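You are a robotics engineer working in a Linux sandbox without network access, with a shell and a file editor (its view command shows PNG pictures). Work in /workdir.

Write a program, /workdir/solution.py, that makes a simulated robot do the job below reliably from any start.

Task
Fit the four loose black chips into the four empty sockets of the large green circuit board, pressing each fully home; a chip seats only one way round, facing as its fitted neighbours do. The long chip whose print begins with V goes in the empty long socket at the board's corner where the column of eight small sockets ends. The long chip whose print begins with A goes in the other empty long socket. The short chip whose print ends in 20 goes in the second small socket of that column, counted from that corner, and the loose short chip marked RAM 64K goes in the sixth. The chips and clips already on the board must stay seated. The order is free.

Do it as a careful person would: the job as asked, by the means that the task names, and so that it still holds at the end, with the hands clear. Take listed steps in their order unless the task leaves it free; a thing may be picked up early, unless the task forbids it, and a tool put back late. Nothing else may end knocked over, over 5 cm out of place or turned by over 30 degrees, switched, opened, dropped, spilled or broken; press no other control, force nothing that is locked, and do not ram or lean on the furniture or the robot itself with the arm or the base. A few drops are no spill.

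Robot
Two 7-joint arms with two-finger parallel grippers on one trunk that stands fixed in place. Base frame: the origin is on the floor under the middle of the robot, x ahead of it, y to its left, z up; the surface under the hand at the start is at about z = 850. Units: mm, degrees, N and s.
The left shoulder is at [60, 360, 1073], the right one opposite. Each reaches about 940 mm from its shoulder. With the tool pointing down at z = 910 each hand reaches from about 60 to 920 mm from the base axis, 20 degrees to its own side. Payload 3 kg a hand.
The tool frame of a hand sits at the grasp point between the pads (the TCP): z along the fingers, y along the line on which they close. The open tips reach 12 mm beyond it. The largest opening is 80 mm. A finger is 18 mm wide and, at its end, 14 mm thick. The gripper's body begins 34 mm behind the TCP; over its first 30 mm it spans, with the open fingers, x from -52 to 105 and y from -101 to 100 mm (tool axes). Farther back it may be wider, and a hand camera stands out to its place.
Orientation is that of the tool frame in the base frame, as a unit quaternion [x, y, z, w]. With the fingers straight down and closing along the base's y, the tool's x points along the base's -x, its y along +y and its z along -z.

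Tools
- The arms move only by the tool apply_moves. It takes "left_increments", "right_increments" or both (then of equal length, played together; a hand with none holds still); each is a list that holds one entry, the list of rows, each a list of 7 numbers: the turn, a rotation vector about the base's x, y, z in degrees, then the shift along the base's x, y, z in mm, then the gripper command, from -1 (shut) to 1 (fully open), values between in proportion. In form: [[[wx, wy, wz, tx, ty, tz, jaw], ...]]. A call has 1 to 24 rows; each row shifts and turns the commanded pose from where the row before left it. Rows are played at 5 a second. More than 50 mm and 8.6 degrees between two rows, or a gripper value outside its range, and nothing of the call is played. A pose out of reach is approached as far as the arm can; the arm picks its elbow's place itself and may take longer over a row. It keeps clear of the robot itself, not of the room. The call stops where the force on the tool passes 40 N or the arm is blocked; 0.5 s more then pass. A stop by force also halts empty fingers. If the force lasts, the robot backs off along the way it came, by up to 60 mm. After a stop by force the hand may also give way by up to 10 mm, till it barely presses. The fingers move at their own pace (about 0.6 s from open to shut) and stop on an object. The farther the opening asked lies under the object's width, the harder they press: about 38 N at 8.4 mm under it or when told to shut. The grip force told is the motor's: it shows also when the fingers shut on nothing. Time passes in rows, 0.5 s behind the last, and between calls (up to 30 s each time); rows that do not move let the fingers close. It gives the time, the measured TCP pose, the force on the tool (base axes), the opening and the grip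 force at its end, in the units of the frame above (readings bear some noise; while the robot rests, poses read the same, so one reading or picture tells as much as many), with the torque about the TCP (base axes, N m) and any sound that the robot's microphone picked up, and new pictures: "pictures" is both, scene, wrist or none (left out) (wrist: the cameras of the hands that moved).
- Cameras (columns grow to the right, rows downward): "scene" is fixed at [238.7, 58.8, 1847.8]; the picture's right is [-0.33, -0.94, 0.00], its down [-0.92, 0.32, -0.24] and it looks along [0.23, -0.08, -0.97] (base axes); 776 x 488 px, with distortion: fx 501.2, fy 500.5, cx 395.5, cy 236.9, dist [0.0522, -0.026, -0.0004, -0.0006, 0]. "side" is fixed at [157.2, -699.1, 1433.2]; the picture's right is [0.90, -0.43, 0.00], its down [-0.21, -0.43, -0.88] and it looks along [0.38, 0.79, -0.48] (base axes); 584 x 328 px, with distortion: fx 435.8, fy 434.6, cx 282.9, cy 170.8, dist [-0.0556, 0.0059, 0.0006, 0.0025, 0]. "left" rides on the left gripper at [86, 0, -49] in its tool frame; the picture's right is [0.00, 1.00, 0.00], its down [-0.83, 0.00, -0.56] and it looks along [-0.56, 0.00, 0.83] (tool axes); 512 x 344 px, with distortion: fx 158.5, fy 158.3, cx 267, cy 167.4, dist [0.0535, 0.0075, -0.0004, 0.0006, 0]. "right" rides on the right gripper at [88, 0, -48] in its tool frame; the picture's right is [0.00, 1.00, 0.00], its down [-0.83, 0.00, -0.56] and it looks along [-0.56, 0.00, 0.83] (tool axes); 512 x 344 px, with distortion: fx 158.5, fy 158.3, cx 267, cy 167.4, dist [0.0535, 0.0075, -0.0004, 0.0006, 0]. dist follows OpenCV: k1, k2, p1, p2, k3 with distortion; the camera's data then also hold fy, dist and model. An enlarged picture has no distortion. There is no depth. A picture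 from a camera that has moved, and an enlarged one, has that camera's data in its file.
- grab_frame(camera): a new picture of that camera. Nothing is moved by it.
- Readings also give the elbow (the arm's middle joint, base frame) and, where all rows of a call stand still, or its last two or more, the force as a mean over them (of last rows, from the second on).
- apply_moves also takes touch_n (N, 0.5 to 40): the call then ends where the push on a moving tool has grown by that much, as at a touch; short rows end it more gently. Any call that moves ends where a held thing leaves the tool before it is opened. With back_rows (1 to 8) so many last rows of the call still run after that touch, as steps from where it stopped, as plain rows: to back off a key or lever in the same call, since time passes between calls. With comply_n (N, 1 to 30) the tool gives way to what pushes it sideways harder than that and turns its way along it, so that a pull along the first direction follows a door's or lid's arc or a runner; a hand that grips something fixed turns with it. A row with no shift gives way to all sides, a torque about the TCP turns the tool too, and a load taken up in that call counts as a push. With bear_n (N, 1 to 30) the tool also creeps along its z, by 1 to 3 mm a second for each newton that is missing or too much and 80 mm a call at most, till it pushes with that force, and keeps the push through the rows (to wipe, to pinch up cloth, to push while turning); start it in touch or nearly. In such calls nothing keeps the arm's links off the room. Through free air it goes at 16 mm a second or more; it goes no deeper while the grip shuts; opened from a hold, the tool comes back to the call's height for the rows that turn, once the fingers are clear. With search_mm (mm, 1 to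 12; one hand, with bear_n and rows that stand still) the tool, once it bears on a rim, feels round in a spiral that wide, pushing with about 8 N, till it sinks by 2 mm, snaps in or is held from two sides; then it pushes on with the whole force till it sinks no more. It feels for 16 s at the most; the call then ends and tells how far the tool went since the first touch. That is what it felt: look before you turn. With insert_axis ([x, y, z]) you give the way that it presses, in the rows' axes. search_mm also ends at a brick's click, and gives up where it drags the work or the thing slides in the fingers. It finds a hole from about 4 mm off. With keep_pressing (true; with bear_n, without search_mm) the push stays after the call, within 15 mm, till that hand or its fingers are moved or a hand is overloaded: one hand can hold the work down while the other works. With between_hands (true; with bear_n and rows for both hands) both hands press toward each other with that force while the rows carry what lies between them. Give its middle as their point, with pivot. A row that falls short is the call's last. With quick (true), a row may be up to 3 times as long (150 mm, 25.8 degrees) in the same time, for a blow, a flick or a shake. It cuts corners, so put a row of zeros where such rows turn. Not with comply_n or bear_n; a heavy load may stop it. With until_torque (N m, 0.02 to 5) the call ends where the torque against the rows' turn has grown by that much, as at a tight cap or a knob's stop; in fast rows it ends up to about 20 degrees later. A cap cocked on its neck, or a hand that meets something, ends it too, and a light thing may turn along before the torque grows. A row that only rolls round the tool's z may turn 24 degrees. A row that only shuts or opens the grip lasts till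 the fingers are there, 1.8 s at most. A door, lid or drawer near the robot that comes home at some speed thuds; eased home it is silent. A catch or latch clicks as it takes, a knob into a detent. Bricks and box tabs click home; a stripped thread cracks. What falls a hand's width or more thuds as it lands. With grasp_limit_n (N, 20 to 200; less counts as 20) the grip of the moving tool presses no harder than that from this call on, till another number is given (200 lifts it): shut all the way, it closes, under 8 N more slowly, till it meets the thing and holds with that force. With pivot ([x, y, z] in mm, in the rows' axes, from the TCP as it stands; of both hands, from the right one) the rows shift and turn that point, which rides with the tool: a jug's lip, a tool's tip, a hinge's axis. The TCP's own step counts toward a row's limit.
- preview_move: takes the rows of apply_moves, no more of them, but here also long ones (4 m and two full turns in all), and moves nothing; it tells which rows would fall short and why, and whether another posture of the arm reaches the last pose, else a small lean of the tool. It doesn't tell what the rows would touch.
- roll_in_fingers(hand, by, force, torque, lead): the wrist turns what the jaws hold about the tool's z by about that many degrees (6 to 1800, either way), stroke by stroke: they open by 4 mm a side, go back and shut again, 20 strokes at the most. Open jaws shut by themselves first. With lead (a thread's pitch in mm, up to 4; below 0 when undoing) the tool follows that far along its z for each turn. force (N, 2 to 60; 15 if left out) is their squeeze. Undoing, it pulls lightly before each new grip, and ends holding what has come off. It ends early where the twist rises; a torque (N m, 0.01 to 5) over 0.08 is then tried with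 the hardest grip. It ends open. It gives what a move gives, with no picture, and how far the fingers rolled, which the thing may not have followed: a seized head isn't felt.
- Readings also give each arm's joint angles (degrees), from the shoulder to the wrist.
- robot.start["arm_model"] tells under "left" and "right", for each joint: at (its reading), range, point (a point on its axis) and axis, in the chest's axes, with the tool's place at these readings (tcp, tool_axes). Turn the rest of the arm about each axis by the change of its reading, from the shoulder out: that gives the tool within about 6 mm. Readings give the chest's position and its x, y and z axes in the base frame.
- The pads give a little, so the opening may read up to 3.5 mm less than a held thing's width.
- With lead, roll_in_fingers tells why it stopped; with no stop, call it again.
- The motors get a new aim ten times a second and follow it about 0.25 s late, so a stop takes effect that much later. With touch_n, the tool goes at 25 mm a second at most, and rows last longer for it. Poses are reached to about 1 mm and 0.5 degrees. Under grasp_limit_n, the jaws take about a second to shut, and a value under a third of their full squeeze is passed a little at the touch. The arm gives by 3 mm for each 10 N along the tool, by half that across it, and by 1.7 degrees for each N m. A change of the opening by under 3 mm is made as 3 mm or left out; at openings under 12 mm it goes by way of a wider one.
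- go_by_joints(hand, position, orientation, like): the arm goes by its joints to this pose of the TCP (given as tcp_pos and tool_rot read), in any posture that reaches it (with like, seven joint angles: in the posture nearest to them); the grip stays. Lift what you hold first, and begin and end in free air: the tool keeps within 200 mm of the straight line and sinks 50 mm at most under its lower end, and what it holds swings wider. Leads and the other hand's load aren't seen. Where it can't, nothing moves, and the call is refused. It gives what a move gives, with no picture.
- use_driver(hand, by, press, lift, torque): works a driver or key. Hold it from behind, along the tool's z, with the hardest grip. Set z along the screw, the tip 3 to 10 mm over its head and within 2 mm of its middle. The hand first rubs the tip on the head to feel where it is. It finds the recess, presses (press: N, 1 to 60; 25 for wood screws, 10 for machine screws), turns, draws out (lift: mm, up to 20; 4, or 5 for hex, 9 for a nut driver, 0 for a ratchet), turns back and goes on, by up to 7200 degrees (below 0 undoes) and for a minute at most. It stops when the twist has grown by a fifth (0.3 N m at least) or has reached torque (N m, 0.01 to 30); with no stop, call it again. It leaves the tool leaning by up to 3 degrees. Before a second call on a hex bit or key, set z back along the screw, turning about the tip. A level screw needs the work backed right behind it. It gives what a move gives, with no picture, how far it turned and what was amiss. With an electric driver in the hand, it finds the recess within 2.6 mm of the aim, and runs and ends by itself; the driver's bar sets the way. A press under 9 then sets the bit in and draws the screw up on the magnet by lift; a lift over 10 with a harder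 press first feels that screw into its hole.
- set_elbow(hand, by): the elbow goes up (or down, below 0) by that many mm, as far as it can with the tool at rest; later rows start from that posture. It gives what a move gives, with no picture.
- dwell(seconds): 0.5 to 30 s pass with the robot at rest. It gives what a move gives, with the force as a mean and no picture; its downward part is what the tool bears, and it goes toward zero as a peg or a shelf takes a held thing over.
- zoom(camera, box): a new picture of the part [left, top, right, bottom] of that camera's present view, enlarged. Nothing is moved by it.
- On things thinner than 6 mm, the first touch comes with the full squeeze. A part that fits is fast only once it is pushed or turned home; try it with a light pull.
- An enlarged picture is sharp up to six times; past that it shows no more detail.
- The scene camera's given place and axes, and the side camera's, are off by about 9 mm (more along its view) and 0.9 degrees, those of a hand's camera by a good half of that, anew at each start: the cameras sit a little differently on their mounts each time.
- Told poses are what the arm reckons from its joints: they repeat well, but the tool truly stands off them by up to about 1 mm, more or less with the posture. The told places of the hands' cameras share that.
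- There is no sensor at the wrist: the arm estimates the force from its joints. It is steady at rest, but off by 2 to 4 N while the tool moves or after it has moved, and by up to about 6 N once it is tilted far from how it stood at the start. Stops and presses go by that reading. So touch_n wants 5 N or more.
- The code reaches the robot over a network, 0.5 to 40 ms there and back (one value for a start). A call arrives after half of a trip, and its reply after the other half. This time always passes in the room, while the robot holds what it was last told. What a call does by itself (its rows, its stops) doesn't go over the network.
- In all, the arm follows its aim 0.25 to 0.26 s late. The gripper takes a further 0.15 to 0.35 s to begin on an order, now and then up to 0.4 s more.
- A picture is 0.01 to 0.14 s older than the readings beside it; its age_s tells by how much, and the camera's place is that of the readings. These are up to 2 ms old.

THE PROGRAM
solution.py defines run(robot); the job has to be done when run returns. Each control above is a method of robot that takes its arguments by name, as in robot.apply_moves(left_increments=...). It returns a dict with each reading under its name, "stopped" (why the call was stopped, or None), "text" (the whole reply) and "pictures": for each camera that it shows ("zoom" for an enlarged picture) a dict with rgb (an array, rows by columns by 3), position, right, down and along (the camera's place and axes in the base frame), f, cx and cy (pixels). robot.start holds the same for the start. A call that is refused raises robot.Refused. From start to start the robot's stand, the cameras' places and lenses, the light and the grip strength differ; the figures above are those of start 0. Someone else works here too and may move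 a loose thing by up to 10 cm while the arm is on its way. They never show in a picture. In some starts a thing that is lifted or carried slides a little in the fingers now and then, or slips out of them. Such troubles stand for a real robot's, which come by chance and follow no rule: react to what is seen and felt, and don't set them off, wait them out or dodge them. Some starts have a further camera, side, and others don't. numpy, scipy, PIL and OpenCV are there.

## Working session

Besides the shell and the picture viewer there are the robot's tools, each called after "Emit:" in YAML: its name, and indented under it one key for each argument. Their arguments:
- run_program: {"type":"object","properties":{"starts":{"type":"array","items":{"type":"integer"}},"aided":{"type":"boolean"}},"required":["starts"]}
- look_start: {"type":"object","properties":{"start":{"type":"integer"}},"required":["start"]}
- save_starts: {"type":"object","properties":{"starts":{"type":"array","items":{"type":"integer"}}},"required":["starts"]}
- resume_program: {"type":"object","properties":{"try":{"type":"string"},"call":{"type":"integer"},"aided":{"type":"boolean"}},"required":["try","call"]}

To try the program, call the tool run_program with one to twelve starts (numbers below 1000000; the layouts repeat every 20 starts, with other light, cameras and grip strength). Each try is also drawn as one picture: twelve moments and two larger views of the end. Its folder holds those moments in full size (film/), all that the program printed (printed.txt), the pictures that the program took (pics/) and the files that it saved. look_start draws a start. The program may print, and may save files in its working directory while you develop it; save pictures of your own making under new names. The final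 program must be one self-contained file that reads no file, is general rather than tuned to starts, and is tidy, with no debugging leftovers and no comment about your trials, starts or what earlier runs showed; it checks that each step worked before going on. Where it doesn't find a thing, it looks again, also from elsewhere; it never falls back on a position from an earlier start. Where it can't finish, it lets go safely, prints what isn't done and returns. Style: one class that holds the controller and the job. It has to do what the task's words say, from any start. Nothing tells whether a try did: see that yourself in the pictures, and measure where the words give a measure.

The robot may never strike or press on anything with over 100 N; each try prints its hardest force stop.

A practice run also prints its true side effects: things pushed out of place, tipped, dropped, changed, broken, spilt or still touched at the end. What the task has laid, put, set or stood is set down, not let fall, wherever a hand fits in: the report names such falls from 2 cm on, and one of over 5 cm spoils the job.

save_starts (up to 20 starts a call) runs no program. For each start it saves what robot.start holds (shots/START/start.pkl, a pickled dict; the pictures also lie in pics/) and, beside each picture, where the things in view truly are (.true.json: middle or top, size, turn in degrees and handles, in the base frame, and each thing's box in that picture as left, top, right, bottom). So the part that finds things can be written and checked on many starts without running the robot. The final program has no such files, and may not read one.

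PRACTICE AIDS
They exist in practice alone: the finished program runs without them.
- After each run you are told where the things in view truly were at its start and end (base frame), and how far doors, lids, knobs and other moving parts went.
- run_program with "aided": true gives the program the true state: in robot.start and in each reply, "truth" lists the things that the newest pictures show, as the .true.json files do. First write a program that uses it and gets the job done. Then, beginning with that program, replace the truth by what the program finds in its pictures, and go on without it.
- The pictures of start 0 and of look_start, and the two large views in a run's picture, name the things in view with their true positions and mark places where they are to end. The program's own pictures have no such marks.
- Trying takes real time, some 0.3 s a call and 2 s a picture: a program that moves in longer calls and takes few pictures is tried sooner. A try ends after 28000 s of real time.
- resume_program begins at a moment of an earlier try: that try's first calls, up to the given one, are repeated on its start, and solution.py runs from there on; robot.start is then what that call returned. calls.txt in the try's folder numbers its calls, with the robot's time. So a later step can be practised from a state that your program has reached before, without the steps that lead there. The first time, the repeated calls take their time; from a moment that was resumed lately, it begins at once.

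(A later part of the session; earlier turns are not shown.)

```bash
cd /workdir && ls && cat dev/core.py
```

```text
dev
pics
runs
shots
solution.py
start0
view
"""Fit four loose DIP chips into the four empty sockets of a circuit board.

Each hand camera is calibrated on its own finger pads. Chips and sockets are found by their rows of pins and then
measured by fitting an edge model to enlarged pictures. Poses are 4 x 4 matrices in the base frame (mm, degrees). The
frame of a chip or socket sits in the middle of its top, with x along its length toward the notch and z up.
"""
from types import SimpleNamespace

import cv2
import numpy as np
from numpy.linalg import inv, norm
from scipy.ndimage import map_coordinates
from scipy.optimize import least_squares
from scipy.spatial.transform import Rotation

# Packages: pins a side; half sizes of the top; half spans of the pins and of the socket's contacts; depths under the
# top of the pins' shoulders, of the body's underside and of the pins' tips; the place of the pin-1 dot.
PITCH = 2.54
LONG = SimpleNamespace(name="long", pins=20, length=25.62, width=6.72, span=7.73, contacts=7.53,
                       shoulder=1.62, body=3.74, height=7.2, dot=(22.4, 4.4), grip=15.4, across=True)
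SHORT = SimpleNamespace(name="short", pins=8, length=9.6, width=3.0, span=4.06, contacts=3.85,
                        shoulder=1.37, body=3.3, height=6.8, dot=(7.2, 1.8), grip=19.6, across=False)

# Gripper, in the tool frame: the fingertips, and the black pad's face toward the camera, upper edge and thickness.
TIP, PAD_FACE, PAD_EDGE, PAD_THICKNESS = 12.2, 8.75, -5.6, 9.45
SIDE = {"left": 1, "right": -1}
DOWN = np.diag([-1.0, 1.0, -1.0, 1.0])


def pose(position=(0, 0, 0), yaw=0.0):
    """A level pose."""
    return offset([*position, 0, 0, yaw])


def offset(vector):
    """The transform for a shift and a rotation vector."""
    matrix = np.eye(4)
    matrix[:3, 3] = vector[:3]
    matrix[:3, :3] = Rotation.from_rotvec(vector[3:], degrees=True).as_matrix()
    return matrix


def turn_of(matrix):
    return Rotation.from_matrix(matrix[:3, :3]).as_rotvec(degrees=True)


def yaw_of(matrix):
    return np.degrees(np.arctan2(matrix[1, 0], matrix[0, 0]))


def tilt_of(matrix):
    return np.degrees(np.arccos(np.clip(matrix[2, 2], -1, 1)))


def level(matrix):
    return pose(matrix[:3, 3], yaw_of(matrix))


def apart(first, second):
    """The distance between two poses as seen from above."""
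    return norm(first[:2, 3] - second[:2, 3])


def wrap(angle, period=360.0):
    return (angle + period / 2) % period - period / 2


def transform(matrix, points):
    return np.asarray(points, float) @ matrix[:3, :3].T + matrix[:3, 3]


def grid(*axes):
    """All combinations of the given values, one a row."""
    return np.stack(np.meshgrid(*axes, indexing="ij"), -1).reshape(-1, len(axes))


def spread(reach, step):
    count = int(round(reach / step))
    return np.arange(-count, count + 1) * step


class ChipFitter:
    """The controller of both arms and the job that it does."""

    def __init__(self, robot):
        self.robot = robot
        self.state = robot.start
        self.lens = {hand: robot.start["pictures"][hand] for hand in SIDE}
        self.aim = {hand: self.tool(hand) for hand in SIDE}
        self.opening = {hand: 80.0 for hand in SIDE}
        self.mount = {}
        for hand, lens in self.lens.items():
            camera = pose(lens["position"])
            axes = np.stack([lens["right"], lens["down"], lens["along"]], 1)
            camera[:3, :3] = Rotation.from_matrix(axes).as_matrix()
            self.mount[hand] = inv(self.tool(hand)) @ camera

    # ---------------------------------------------------------------- motion

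    def tool(self, hand):
        matrix = pose(self.state[hand + "_tcp_pos"])
        matrix[:3, :3] = Rotation.from_quat(self.state[hand + "_tool_rot"]).as_matrix()
        return matrix

    def width(self, hand):
        return self.state[hand + "_grip_width"]

    @staticmethod
    def wrist_yaw(hand, yaw):
        """The same heading, counted within the wrist's range."""
        return SIDE[hand] * -65 + wrap(yaw + SIDE[hand] * 65)

    def play(self, hand, steps, **options):
        """Play steps of turn and shift; tell whether all of them ran."""
        jaw = float(np.clip(self.opening[hand] / 40 - 1, -1, 1))
        rows = [[*map(float, step), jaw] for step in steps]
        for first in range(0, len(rows), 24):
            self.state = self.robot.apply_moves(**{hand + "_increments": [rows[first:first + 24]]}, **options)
            if self.state["stopped"]:
                return False
        return True

    def move(self, hand, goal, step=40.0, rest=0, **options):
        """Go straight to a tool pose, by at most step mm a row; tell whether nothing stopped the hand."""
        start = self.aim[hand]
        begin, end = (self.wrist_yaw(hand, yaw_of(matrix @ DOWN)) for matrix in (start, goal))
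        lean = turn_of(inv(pose(yaw=end - begin) @ start) @ goal)
        shift = goal[:3, 3] - start[:3, 3]
        count = int(max(norm(shift) / step, (abs(end - begin) + norm(lean)) / 8)) + 1
        way = [pose(yaw=(end - begin) * part) @ start @ offset([0, 0, 0, *lean * part])
               for part in np.linspace(0, 1, count + 1)]
        steps = [[*turn_of(after @ inv(before)), *shift / count] for before, after in zip(way, way[1:])]
        arrived = self.play(hand, steps + [[0] * 6] * rest, **options)
        self.aim[hand] = goal.copy()
        if not arrived or norm(self.tool(hand)[:3, 3] - goal[:3, 3]) > 8:
            self.aim[hand] = self.tool(hand)
            return False
        return True

    def set_jaws(self, hand, opening):
        self.opening[hand] = opening
        self.play(hand, [[0] * 6] * 2)

    # ---------------------------------------------------------------- pictures

    def look(self, hand, frame, reach):
        """An enlarged picture, by a hand's camera, of a box with the given half sizes around a frame."""
        lens, tool = self.lens[hand], self.tool(hand)
        camera = tool @ self.mount[hand]
        corners = transform(inv(camera) @ frame, grid(*[(-half, half) for half in reach]))
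        flat = corners[:, :2] / np.maximum(corners[:, 2:], 1)
        square = (flat ** 2).sum(1, keepdims=True)
        pixels = flat * (1 + lens["dist"][0] * square + lens["dist"][1] * square ** 2) * lens["f"]
        full = np.array(lens["rgb"].shape[1::-1])
        size = full * np.clip((np.ptp(pixels, axis=0) / full).max(), 1 / 6, 1)
        corner = np.clip((pixels.min(0) + pixels.max(0) - size) / 2 + (lens["cx"], lens["cy"]), 0, full - size)
        box = [int(round(value)) for value in (*corner, *corner + size)]
        picture = self.robot.zoom(camera=hand, box=box)["pictures"]["zoom"]
        return self.make_view(picture, camera, tool, self.width(hand))

    @staticmethod
    def make_view(picture, camera, tool, width):
        gray = picture["rgb"].astype(np.float32).mean(2)
        return SimpleNamespace(rgb=picture["rgb"], gray=gray, smooth=cv2.GaussianBlur(gray, (0, 0), 1.0),
                               f=picture["f"], centre=np.array([picture["cx"], picture["cy"]]),
                               camera=camera, tool=tool, width=width)

    @staticmethod
    def project(view, frame, points):
        points = transform(inv(view.camera) @ frame, points)
        return view.centre + view.f * points[..., :2] / points[..., 2:]

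    def plan_view(self, view, image, frame, reach, scale):
        """The image laid on a frame's xy plane: x grows along the columns and y along the rows."""
        x, y = np.meshgrid(spread(reach[0], scale), spread(reach[1], scale))
        pixels = self.project(view, frame, np.stack([x, y, np.zeros_like(x)], -1)).astype(np.float32)
        return cv2.remap(image, pixels, None, cv2.INTER_LINEAR)

    # ---------------------------------------------------------------- edge models

    @staticmethod
    def make_model(groups, body=None):
        """Join groups of (sign, normal, edges). The sign tells which side of the edges is brighter; 0 is either."""
        return SimpleNamespace(edges=np.array([edge for _, _, edges in groups for edge in edges], float),
                               group=np.repeat(np.arange(len(groups)), [len(edges) for _, _, edges in groups]),
                               sign=np.array([group[0] for group in groups]),
                               normal=np.array([group[1] for group in groups], float), body=body)

    @staticmethod
    def pieces(start, end, count):
        points = np.linspace(start, end, count + 1)
        return list(zip(points, points[1:]))

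    def pad_model(self, width):
        x, inner, outer, top = PAD_FACE, width / 2 + 1.5, width / 2 + PAD_THICKNESS, PAD_EDGE
        edges = (self.pieces((x, -outer, top + 0.5), (x, -outer, 8.5), 7)
                 + self.pieces((x, outer, 8.5), (x, outer, top + 0.5), 7)
                 + self.pieces((x, outer - 2.2, top), (x, inner, top), 4)
                 + self.pieces((x, -inner, top), (x, 2.2 - outer, top), 4))
        return self.make_model([(-1, (1, 0, 0), edges)])

    def socket_model(self, kind):
        square = np.array([(-1, -1, 0), (-1, 1, 0), (1, 1, 0), (1, -1, 0), (-1, -1, 0)]) * 0.67
        contacts = grid((np.arange(kind.pins) - (kind.pins - 1) / 2) * PITCH, (-kind.contacts, kind.contacts), [0])
        edges = [contact + square[side:side + 2] for contact in contacts for side in range(4)]
        return self.make_model([(1, (0, 0, 1), edges)])

    def chip_model(self, kind):
        pins = (np.arange(kind.pins) - (kind.pins - 1) / 2) * PITCH
        y, top, tip, end, half = kind.span, -kind.shoulder, -kind.height, kind.length, kind.width - 0.2

        def flanks(size, start, stop):
            return [edge for x in pins for edge in (((x - size, *start), (x - size, *stop)),
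                                                    ((x + size, *stop), (x + size, *start)))]

        def rims(size, z):
            return [((x - size, y, z), (x + size, y, z)) for x in pins]

        one_side = [(1, (0, 0, 1), flanks(0.78, (y - 0.7, top), (y, top))),
                    (0, (0, 0, 1), rims(0.78, top)),
                    (1, (0, 1, 0), flanks(0.78, (y, top), (y, top - 1))),
                    (0, (0, 1, 0), flanks(0.3, (y, tip + 2.7), (y, tip)) + rims(0.3, tip)),
                    (0, (0, 0, 1), self.pieces((1 - end, kind.width, 0), (end - 1, kind.width, 0), kind.pins)),
                    (0, (0, 0, 1), self.pieces((end, half, 0), (end, -half, 0), kind.pins // 2)),
                    (0, (1, 0, 0), self.pieces((end, half, -kind.body), (end, -half, -kind.body), kind.pins // 2))]
        flip = np.array([-1, -1, 1])
        other_side = [(sign, flip * normal, flip * np.array(edges)) for sign, normal, edges in one_side]
        body = ((0.05 - end, 0.05 - kind.width, -kind.body), (end - 0.05, kind.width - 0.05, -0.02))
        return self.make_model(one_side + other_side, body)

    @staticmethod
    def hidden(points, eye, box):
        """Which of the points a box hides from the eye."""
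        low, high = ((np.array(corner) - points) / (eye - points + 1e-9) for corner in box)
        return np.maximum(np.minimum(low, high).max(1), 0) < np.maximum(low, high).min(1)

    def visible(self, view, model, frame):
        """The part of a chip's model that neither its body nor the fingers hide."""
        if model.body is None:
            return model
        middles, eye = model.edges.mean(1), (inv(frame) @ view.camera)[:3, 3]
        keep = ((eye - middles) * model.normal[model.group]).sum(1) > 0.35 * norm(eye - middles, axis=1)
        keep &= ~self.hidden(middles, eye, model.body)
        middles, eye = transform(inv(view.tool) @ frame, middles), (inv(view.tool) @ view.camera)[:3, 3]
        for side in (1, -1):
            finger = ((-PAD_FACE, side * view.width / 2, -30), (PAD_FACE, side * (view.width / 2 + 15), TIP))
            keep &= ~self.hidden(middles, eye, finger)
        return SimpleNamespace(**{**vars(model), "edges": model.edges[keep], "group": model.group[keep]})

    def outline(self, view, model, frame):
        """The ends of the model's edges in the picture, and their normals."""
        ends = self.project(view, frame, model.edges)
        along = ends[:, 1] - ends[:, 0]
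        return ends, along[:, ::-1] * (-1, 1) / norm(along, axis=1, keepdims=True)

    def align(self, view, model, frames, shifts):
        """Of all the frames, each moved by all the shifts, the pose whose edges agree best with the picture."""
        to_camera = inv(view.camera)
        blur = max(1.0, 0.15 * view.f / (to_camera @ frames[0])[2, 3])
        image = np.log(cv2.GaussianBlur(view.gray, (0, 0), blur) + 8)
        slopes = [np.pad(slope[1:-1, 1:-1] * 20 * blur, 1) for slope in np.gradient(image)]
        moved = (shifts @ to_camera[:3, :3].T).astype(np.float32)
        model = self.visible(view, model, frames[len(frames) // 2])
        members = np.eye(len(model.sign), dtype=np.float32)[model.group]
        best = []
        for frame in frames:
            normals = self.outline(view, model, frame)[1].astype(np.float32)
            middles = transform(to_camera @ frame, model.edges.mean(1)).astype(np.float32)
            x, y, z = (moved[:, None, axis] + middles[:, axis] for axis in range(3))
            column = np.clip(x / z * view.f + float(view.centre[0] + 0.5), 0, image.shape[1] - 1).astype(np.int32)
            row = np.clip(y / z * view.f + float(view.centre[1] + 0.5), 0, image.shape[0] - 1).astype(np.int32)
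            sums = np.tanh(slopes[1][row, column] * normals[:, 0] + slopes[0][row, column] * normals[:, 1]) @ members
            scores = np.where(model.sign == 0, abs(sums), sums * model.sign).sum(1)
            best.append((scores.max(), pose(shifts[scores.argmax()]) @ frame))
        return max(best, key=lambda entry: entry[0])[1]

    def find_edges(self, view, model, frame, reach):
        """For each edge of the model: where it is in the picture, its normal, and how clearly it shows."""
        ends, normals = self.outline(view, model, frame)
        across = spread(reach + 0.75, 0.25)
        points = np.linspace(ends[:, 0], ends[:, 1], 9)[1:-1, :, None] + normals[:, None] * across[:, None]
        values = map_coordinates(view.smooth, [points[..., 1], points[..., 0]], order=1, mode="nearest").mean(0)
        across, rise = across[3:-3], values[:, 6:] - values[:, :-6]
        contrast = np.tanh(8 * rise / (values[:, 6:] + values[:, :-6] + 10)) @ np.exp(-(across / 2) ** 2)
        seen = np.sign(np.bincount(model.group, contrast, len(model.sign)))
        rise = rise * np.where(model.sign == 0, seen, model.sign)[model.group, None]
        peak, at = rise.max(1), across[rise.argmax(1)]
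        mass = np.maximum(rise - 0.7 * peak[:, None], 0) * (abs(across - at[:, None]) < 2)
        places = ends.mean(1) + normals * (mass @ across / (mass.sum(1) + 1e-9))[:, None]
        inside = ((places > 3) & (places < np.array(view.gray.shape[::-1]) - 4)).all(1) & (abs(at) < reach)
        length = np.minimum(norm(ends[:, 1] - ends[:, 0], axis=1), 20)
        return places, normals, inside * np.clip(peak / 3, 0, 1) * np.sqrt(length / 10)

    def edge_errors(self, view, model, frame, found):
        places, normals, _ = found
        return ((self.project(view, frame, model.edges).mean(1) - places) * normals).sum(1)

    def refine(self, view, model, frame, play):
        """Fit the pose, whose six parts may vary by about play; also give the share of edges that then agree."""
        model, change = self.visible(view, model, frame), np.zeros(6)
        if len(model.edges) < 12:
            return frame, 0.0
        for reach in (4.0, 3.0, 2.5):
            found = self.find_edges(view, model, frame @ offset(change), reach)
            change = least_squares(
                lambda v: np.r_[self.edge_errors(view, model, frame @ offset(v), found) * found[2] / 0.4, v / play],
                change, loss="soft_l1", x_scale=play).x
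        frame = frame @ offset(change)
        return frame, np.mean((found[2] > 0.2) & (abs(self.edge_errors(view, model, frame, found)) < 0.9))

    # ---------------------------------------------------------------- finding and reading

    def pin_rows(self, view, frame, reach, yaws):
        """Chips and sockets about the plane of a frame, found by their two rows of bright spots; best first."""
        scale, found = PITCH / 8, []
        blur = max(0.4, 0.25 * view.f / norm(frame[:3, 3] - view.camera[:3, 3]))
        image = np.log(cv2.GaussianBlur(view.gray, (0, 0), blur) + 8)
        for yaw in yaws:
            turned = pose(frame[:3, 3], yaw)
            plan = self.plan_view(view, image, turned, (reach, reach), scale)
            spots = np.clip((plan - np.maximum(np.roll(plan, 4, 1), np.roll(plan, -4, 1))) / 0.2, -0.5, None)
            spots = np.tanh(cv2.GaussianBlur(cv2.dilate(spots, np.ones((3, 1))), (1, 3), 0))
            for kind in (LONG, SHORT):
                last = 4 * (kind.pins - 1)
                row = sum(np.roll(spots, step, 1) for step in range(-last, last + 1, 8))
                row -= sum(np.maximum(np.roll(spots, step, 1), 0) for step in (-last - 8, last + 8)) * 2
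                half = int(round((kind.span - 0.3) / scale))
                score = np.minimum(np.roll(row, half, 0), np.roll(row, -half, 0)) / kind.pins
                for i, j in np.argwhere((score > 0.42) & (score == cv2.dilate(score, np.ones((15, 41))))):
                    place = turned @ pose([(j - len(plan) // 2) * scale, (i - len(plan) // 2) * scale, 0])
                    found.append(SimpleNamespace(kind=kind, pose=place, score=score[i, j]))
        for item in found:
            floor = self.plan_view(view, view.rgb, item.pose, (item.kind.length - 4, item.kind.width - 2), 0.5)
            item.empty = self.greenness(floor).mean() > 0.12
        return self.distinct(found)

    @staticmethod
    def distinct(found):
        """Drop each find that lies on a better one."""
        kept = []
        for item in sorted(found, key=lambda entry: -entry.score):
            places = [(abs((inv(other.pose) @ item.pose)[:2, 3]), other.kind) for other in kept]
            if not any(x < kind.length and y < kind.width for (x, y), kind in places):
                kept.append(item)
        return kept

    @staticmethod
    def greenness(rgb):
        red, green, blue = np.moveaxis(rgb.astype(np.float32), -1, 0)
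        return (green - np.maximum(red, 0.8 * blue)) / (green + 8)

    @staticmethod
    def ray_shifts(view, frame, sideways, depth, step):
        """Shifts of a frame across and along the camera's line of sight to it."""
        ray = frame[:3, 3] - view.camera[:3, 3]
        axes = np.linalg.svd(ray[None])[2]
        return grid(spread(depth, 3 * step), spread(sideways, step), spread(sideways, step)) @ axes

    def notch_sign(self, view, kind, frame):
        """Above 0 where the pin-1 dot and the notch lie toward the frame's +x, below 0 for the other end."""
        image, marks = np.log(view.smooth + 8), []
        for end in (frame, frame @ pose(yaw=180)):
            dot = self.plan_view(view, image, end @ pose([*kind.dot, 0]), (0.8, 0.8), 0.1)
            notch = self.plan_view(view, image, end @ pose([kind.length - 0.9, 0, 0]), (0.4, 0.5), 0.1)
            marks.append(2 * dot.std() + np.median(dot) - notch.mean())
        return marks[0] - marks[1]

    def print_lines(self, view, kind, frame):
        """The lines of print on a chip's top, each cut to its ink, in both ways of reading."""
        top = self.plan_view(view, view.gray, frame, (min(kind.length - 3.2, 9), kind.width - 0.4), 0.05)[::-1]
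        top = cv2.GaussianBlur(top, (0, 0), 1.0)
        top = cv2.morphologyEx(top, cv2.MORPH_TOPHAT, np.ones((25, 25)))
        ink = (top > (np.median(top) + np.percentile(top, 99)) / 2).astype(np.uint8)
        inked = np.diff(np.r_[0, ink.sum(1) > 0.15 * ink.sum(1).max(), 0])
        lines = []
        for first, last in zip(np.flatnonzero(inked > 0), np.flatnonzero(inked < 0)):
            columns = np.flatnonzero(ink[first:last].sum(0) > 2)
            if last - first >= 15 and len(columns) > 30:
                line = top[first:last, columns[0]:columns[-1] + 1]
                lines += [line, line[::-1, ::-1]]
        return lines

    @staticmethod
    def likeness(lines, text, at_end):
        """How well some line begins, or ends, with the text."""
        glyphs = np.zeros((120, 80 * len(text) + 40), np.uint8)
        cv2.putText(glyphs, text, (20, 90), cv2.FONT_HERSHEY_SIMPLEX, 3, 255, 12)
        left, top, width, height = cv2.boundingRect(glyphs)
        glyphs = glyphs[top:top + height, left:left + width].astype(np.float32)
        best = 0.0
        for line in lines:
            for squeeze in np.arange(0.6, 1.15, 0.02):
                size = int(squeeze * len(line) * width / height)
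                if size <= line.shape[1]:
                    pair = (line[:, -size:] if at_end else line[:, :size],
                            cv2.resize(glyphs, (size, len(line)), interpolation=cv2.INTER_AREA))
                    seen, drawn = (cv2.GaussianBlur(part, (0, 0), len(line) / 16).ravel() for part in pair)
                    best = max(best, np.corrcoef(seen, drawn)[0, 1])
        return best
```

```bash
cd /workdir && cat dev/off.py dev/mont.py dev/base.py && cat /tmp/o.py && cat solution.py | tail -80
```

```text
import sys,pickle,time; sys.path.insert(0,'/workdir/dev')
from core import *; from mont import mont
np.set_printoptions(precision=2,suppress=True,linewidth=170)
F=ChipFitter.__new__(ChipFitter)
def vec(T): return np.r_[T[:3,3],turn_of(T)]
def toolof(p):
    T=pose(p['tcp']); T[:3,:3]=Rotation.from_quat(p['quat']).as_matrix(); return T
def told(p):
    T=pose(p['position']); T[:3,:3]=Rotation.from_matrix(np.stack([p['right'],p['down'],p['along']],1)).as_matrix(); return T
def V(p,mount): return F.make_view(p,toolof(p)@mount,toolof(p),p['width'])
def draw(v,items,k=1,gamma=.6):
    I=cv2.resize((255*(v.rgb/255.)**gamma).astype(np.uint8),None,fx=k,fy=k,interpolation=cv2.INTER_CUBIC if k>=1 else cv2.INTER_AREA)
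    for M,T,*c in items:
        for a,b in F.project(v,T,F.visible(v,M,T).edges):
            cv2.line(I,tuple(np.int32(((a+.5)*k-.5)*16)),tuple(np.int32(((b+.5)*k-.5)*16)),c[0] if c else (255,60,0),1,cv2.LINE_AA,4)
    return I
import pickle,sys,numpy as np,cv2
def mont(ims,cols,out,labels=None,gamma=1):
    H=max(i.shape[0] for i in ims);W=max(i.shape[1] for i in ims)
    rows=(len(ims)+cols-1)//cols
    M=np.zeros((rows*H,cols*W,3),np.uint8)
    for k,i in enumerate(ims):
        if i.ndim==2: i=np.dstack([i]*3)
        i=(255*(np.clip(i,0,255)/255.)**gamma).astype(np.uint8).copy()
        if labels: cv2.putText(i,str(labels[k]),(3,12),0,.45,(255,255,0),1)
        M[k//cols*H:k//cols*H+i.shape[0],k%cols*W:k%cols*W+i.shape[1]]=i
    cv2.imwrite(out,M[...,::-1])
if __name__=='__main__':
    d=pickle.load(open(sys.argv[1]+'/saved.pkl','rb'))
    ns=sys.argv[4:]
    mont([d[n]['rgb'] for n in ns],int(sys.argv[3]),sys.argv[2],ns)
import pickle, time
import numpy as np, cv2
from scipy.spatial.transform import Rotation as Rot
DOWN = Rot.from_quat([0,1,0,0])
def project(p, X):
    X=np.atleast_2d(X)-p['position']
    z=X@p['along']; x=X@p['right']/z; y=X@p['down']/z
    if p.get('dist') is not None:
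        k1,k2,p1,p2,k3=p['dist']; r=x*x+y*y; g=1+k1*r+k2*r*r+k3*r**3
        x,y=x*g+2*p1*x*y+p2*(r+2*x*x), y*g+p1*(r+2*y*y)+2*p2*x*y
    return np.stack([p['cx']+p['f']*x,p['cy']+p.get('fy',p['f'])*y],-1)
class B:
    def __init__(s,robot):
        s.r=robot; s.st=robot.start; s.jaw={'left':1.,'right':1.}; s.saved={}
        s.cmd={h:(np.array(s.st[h+'_tcp_pos'],float),Rot.from_quat(s.st[h+'_tool_rot'])) for h in s.jaw}
    def pos(s,h): return np.array(s.st[h+'_tcp_pos'],float)
    def rot(s,h): return Rot.from_quat(s.st[h+'_tool_rot'])
    def move(s,h,p,R=DOWN,jaw=None,step=45,extra=0,**kw):
        if jaw is not None: s.jaw[h]=jaw
        d=np.array(p,float)-s.pos(h); w=np.degrees((R*s.rot(h).inv()).as_rotvec())
        n=int(max(1,np.ceil(np.linalg.norm(d)/step),np.ceil(np.linalg.norm(w)/8)))
        rows=[[*(w/n),*(d/n),s.jaw[h]]]*n+[[0,0,0,0,0,0,s.jaw[h]]]*extra
        for i in range(0,len(rows),24):
            s.st=s.r.apply_moves(**{h+'_increments':[[list(map(float,r)) for r in rows[i:i+24]]]},**kw)
        print(h,'to',np.round(p,1),'at',s.pos(h),s.st[h+'_tool_rot'],'F',s.st[h+'_contact_force'],'w',s.st[h+'_grip_width'],s.st[h+'_grasp_force'],'t',s.st['clock'],s.st['stopped'])
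        return s.st
    def keep(s,name,p,h=None):
        p=dict(p)
        if h in('left','right'): p['tcp']=s.pos(h); p['quat']=s.rot(h).as_quat(); p['width']=s.st[h+'_grip_width']
        s.saved[name]=p; return p
    def grab(s,name,cam):
        r=s.r.grab_frame(camera=cam); p=s.keep(name,r['pictures'][cam],cam); p['truth']=r.get('truth'); return p
    def zoom(s,name,cam,p,X,w=85,h=57):
        u,v=project(p,X)[0]; H,W=p['rgb'].shape[:2]
        l=int(np.clip(u-w/2,0,W-w)); t=int(np.clip(v-h/2,0,H-h))
        r=s.r.zoom(camera=cam,box=[l,t,l+w,t+h]); z=s.keep(name,r['pictures']['zoom'],cam); z['box']=[l,t,l+w,t+h]; z['truth']=r.get('truth'); s.last=r; return z
    def dump(s):
        pickle.dump(s.saved,open('saved.pkl','wb'))
def yawed(a,pitch=0,roll=0): return Rot.from_euler('z',a,degrees=True)*Rot.from_euler('y',pitch,degrees=True)*Rot.from_euler('x',roll,degrees=True)*DOWN
import sys; sys.path.insert(0,'dev')
from off import *
CAL=pickle.load(open('/tmp/cal.pkl','rb')); OFF=[(0,0),(-50,-50),(0,-50)]*2; tops=[]
for s in range(6):
    d=pickle.load(open(f'runs/005_start{s}/saved.pkl','rb'))
    for n,k,C in(('V',LONG,(450,50)),('A',LONG,(450,-50)),('S',SHORT,(470,150)),('U',SHORT,(400,110))):
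        m=inv(CAL[s,'right' if n=='A' else 'left']); v=V(d[n+'_top'],m); T0=pose((C[0]+OFF[s][0],C[1]+OFF[s][1],850+k.height),90); M=F.chip_model(k)
        T=F.align(v,M,[T0],F.ray_shifts(v,T0,1.2,2,.2)); T,q=F.refine(v,M,T,np.array([2,2,2,1,1,1.]))
        L=F.print_lines(v,k,T); o=f'{s} {n} q{q:.2f} notch {F.notch_sign(v,k,T):.2f} L{len(L)} '+str(np.array([F.likeness(L,*a) for a in ((('V',0),('A',0)) if k is LONG else (('20',1),('RAM',0),('RAM 64K',0)))]))
        if s in(2,3): tops.append(F.plan_view(v,v.gray,T,(26,8),.08)[::-1]*2)
        H=inv(toolof(d[n+'_at']))@T0; t=time.time()
        for nm in('held','hover','back'):
            v=V(d[n+'_'+nm],m)
            if v.width<1: continue
            fr=[v.tool@pose(H[:3,3])@offset([0,0,0,0,a,0])@pose(-H[:3,3])@H for a in spread(6,.5 if k is LONG else 3)]
            T=F.align(v,M,fr,grid(spread(1.2,.2),spread(.8,.2),np.arange(-1,5,.2))@v.tool[:3,:3].T); T,q=F.refine(v,M,T,np.array([2,2,2,3,3,1.]))
            R=inv(v.tool)@T; o+=f' |{R[:3,3]}{np.round(turn_of(R@inv(H)),1)}{q:.2f}'
        print(o)
mont(tops,2,'view/a.png')
        x,y=x*g+2*p1*x*y+p2*(r+2*x*x), y*g+p1*(r+2*y*y)+2*p2*x*y
    return np.stack([p['cx']+p['f']*x,p['cy']+p.get('fy',p['f'])*y],-1)
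class B:
    def __init__(s,robot):
        s.r=robot; s.st=robot.start; s.jaw={'left':1.,'right':1.}; s.saved={}
        s.cmd={h:(np.array(s.st[h+'_tcp_pos'],float),Rot.from_quat(s.st[h+'_tool_rot'])) for h in s.jaw}
    def pos(s,h): return np.array(s.st[h+'_tcp_pos'],float)
    def rot(s,h): return Rot.from_quat(s.st[h+'_tool_rot'])
    def move(s,h,p,R=DOWN,jaw=None,step=45,extra=0,**kw):
        if jaw is not None: s.jaw[h]=jaw
        d=np.array(p,float)-s.pos(h); w=np.degrees((R*s.rot(h).inv()).as_rotvec())
        n=int(max(1,np.ceil(np.linalg.norm(d)/step),np.ceil(np.linalg.norm(w)/8)))
        rows=[[*(w/n),*(d/n),s.jaw[h]]]*n+[[0,0,0,0,0,0,s.jaw[h]]]*extra
        for i in range(0,len(rows),24):
            s.st=s.r.apply_moves(**{h+'_increments':[[list(map(float,r)) for r in rows[i:i+24]]]},**kw)
        print(h,'to',np.round(p,1),'at',s.pos(h),s.st[h+'_tool_rot'],'F',s.st[h+'_contact_force'],'w',s.st[h+'_grip_width'],s.st[h+'_grasp_force'],'t',s.st['clock'],s.st['stopped'])
        return s.st
    def keep(s,name,p,h=None):
        p=dict(p)
        if h in('left','right'): p['tcp']=s.pos(h); p['quat']=s.rot(h).as_quat(); p['width']=s.st[h+'_grip_width']
        s.saved[name]=p; return p
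    def grab(s,name,cam):
        r=s.r.grab_frame(camera=cam); p=s.keep(name,r['pictures'][cam],cam); p['truth']=r.get('truth'); return p
    def zoom(s,name,cam,p,X,w=85,h=57):
        u,v=project(p,X)[0]; H,W=p['rgb'].shape[:2]
        l=int(np.clip(u-w/2,0,W-w)); t=int(np.clip(v-h/2,0,H-h))
        r=s.r.zoom(camera=cam,box=[l,t,l+w,t+h]); z=s.keep(name,r['pictures']['zoom'],cam); z['box']=[l,t,l+w,t+h]; z['truth']=r.get('truth'); s.last=r; return z
    def dump(s):
        pickle.dump(s.saved,open('saved.pkl','wb'))
def yawed(a,pitch=0,roll=0): return Rot.from_euler('z',a,degrees=True)*Rot.from_euler('y',pitch,degrees=True)*Rot.from_euler('x',roll,degrees=True)*DOWN
def run(robot):
    b=B(robot)
    T={t['name']:t for t in robot.start['truth']}
    off=np.array(T['circuit board']['centre'])-[693,-66,865]
    def tr(p,n):
        for t in p['truth']:
            if t['name']==n: print('   TRUTH',n,t['centre'],t['yaw'],t['tilt'],t['foot_top_z']); return t
    try:
        for h,y in(('left',420),('right',-420)):
            b.move(h,[450,y,1100],jaw=-1,extra=2)
            p=b.grab('w'+h,h); b.zoom('fing_'+h,h,p,b.pos(h)-[0,0,4])
        p=b.grab('scene','scene'); s=p['f']/(p['position'][2]-850)
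        b.zoom('s_board','scene',p,off+[693,-66,860],int(440*s),int(400*s))
        b.zoom('s_chips','scene',p,off+[440,50,855],int(440*s),int(300*s))
        for n,name,h,C,S,a,w in [('V','video chip','left',(450,50),(621.9,51),-90,15),('S','spare memory chip','left',(470,150),(667,86.1),0,20),('U','U11 memory chip','left',(400,110),(718.9,86.4),0,20),('A','sound chip','right',(450,-50),(650,-143),90,15)]:
            if h=='right': b.move('left',[450,420,1100])
            C=off+[*C,856.]; S=off+[*S,860.4]; R=yawed(a); f=Rot.from_euler('z',a,degrees=True).apply([1,0,0])
            big=(110,150) if a else (85,57)
            b.move(h,C+f*60+[0,0,100],R,jaw=(w+14)/40-1)
            b.move(h,C+f*66+[0,0,45 if a else 30],R,extra=1)
            p=b.grab('w'+n,h); z=b.zoom(n+'_top',h,p,C,*big); t=tr(z,name)
            if t and np.linalg.norm(np.array(t['centre'])[:2]-C[:2])>1.5:
                print('MOVED'); C[:2]=t['centre'][:2]; R=yawed(a+t['yaw']+90)
            def cam():
                q=dict(p); D=b.rot(h)*Rot.from_quat(p['quat']).inv()
                q['position']=b.pos(h)+D.apply(p['position']-p['tcp'])
                for k in('right','down','along'): q[k]=D.apply(p[k])
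                return q
            mid=(110,80) if a else (85,57)
            b.move(h,[C[0],C[1],880],R)
            b.move(h,[C[0],C[1],864.5],R,step=8,extra=1)
            z=b.zoom(n+'_at',h,cam(),b.pos(h)-[0,0,12],*mid); tr(z,name)
            b.move(h,b.pos(h),R,jaw=-1)
            b.move(h,[C[0],C[1],900],R,step=15)
            z=b.zoom(n+'_held',h,cam(),b.pos(h)-[0,0,12],*mid); tr(z,name)
            R=yawed(a)
            b.move(h,S+f*66+[0,0,50],R,extra=1)
            b.zoom(n+'_sock',h,cam(),S,*big)
            b.move(h,S+[0,0,40],R,extra=1)
            b.zoom(n+'_sock2',h,cam(),S,*mid)
            b.move(h,S+[0,0,22],R,extra=1)
            z=b.zoom(n+'_hover',h,cam(),b.pos(h)-[0,0,12],*mid); tr(z,name)
            b.move(h,S+[0,0,40],R)
            b.move(h,[C[0],C[1],890],R); b.move(h,[C[0],C[1],869],R)
            z=b.zoom(n+'_back',h,cam(),b.pos(h)-[0,0,12],*mid); tr(z,name)
            b.move(h,[C[0],C[1],861],R,step=1,touch_n=6)
            b.move(h,b.pos(h),R,jaw=(w+14)/40-1)
            b.move(h,[C[0],C[1],950],R)
    finally:
        b.dump()
```

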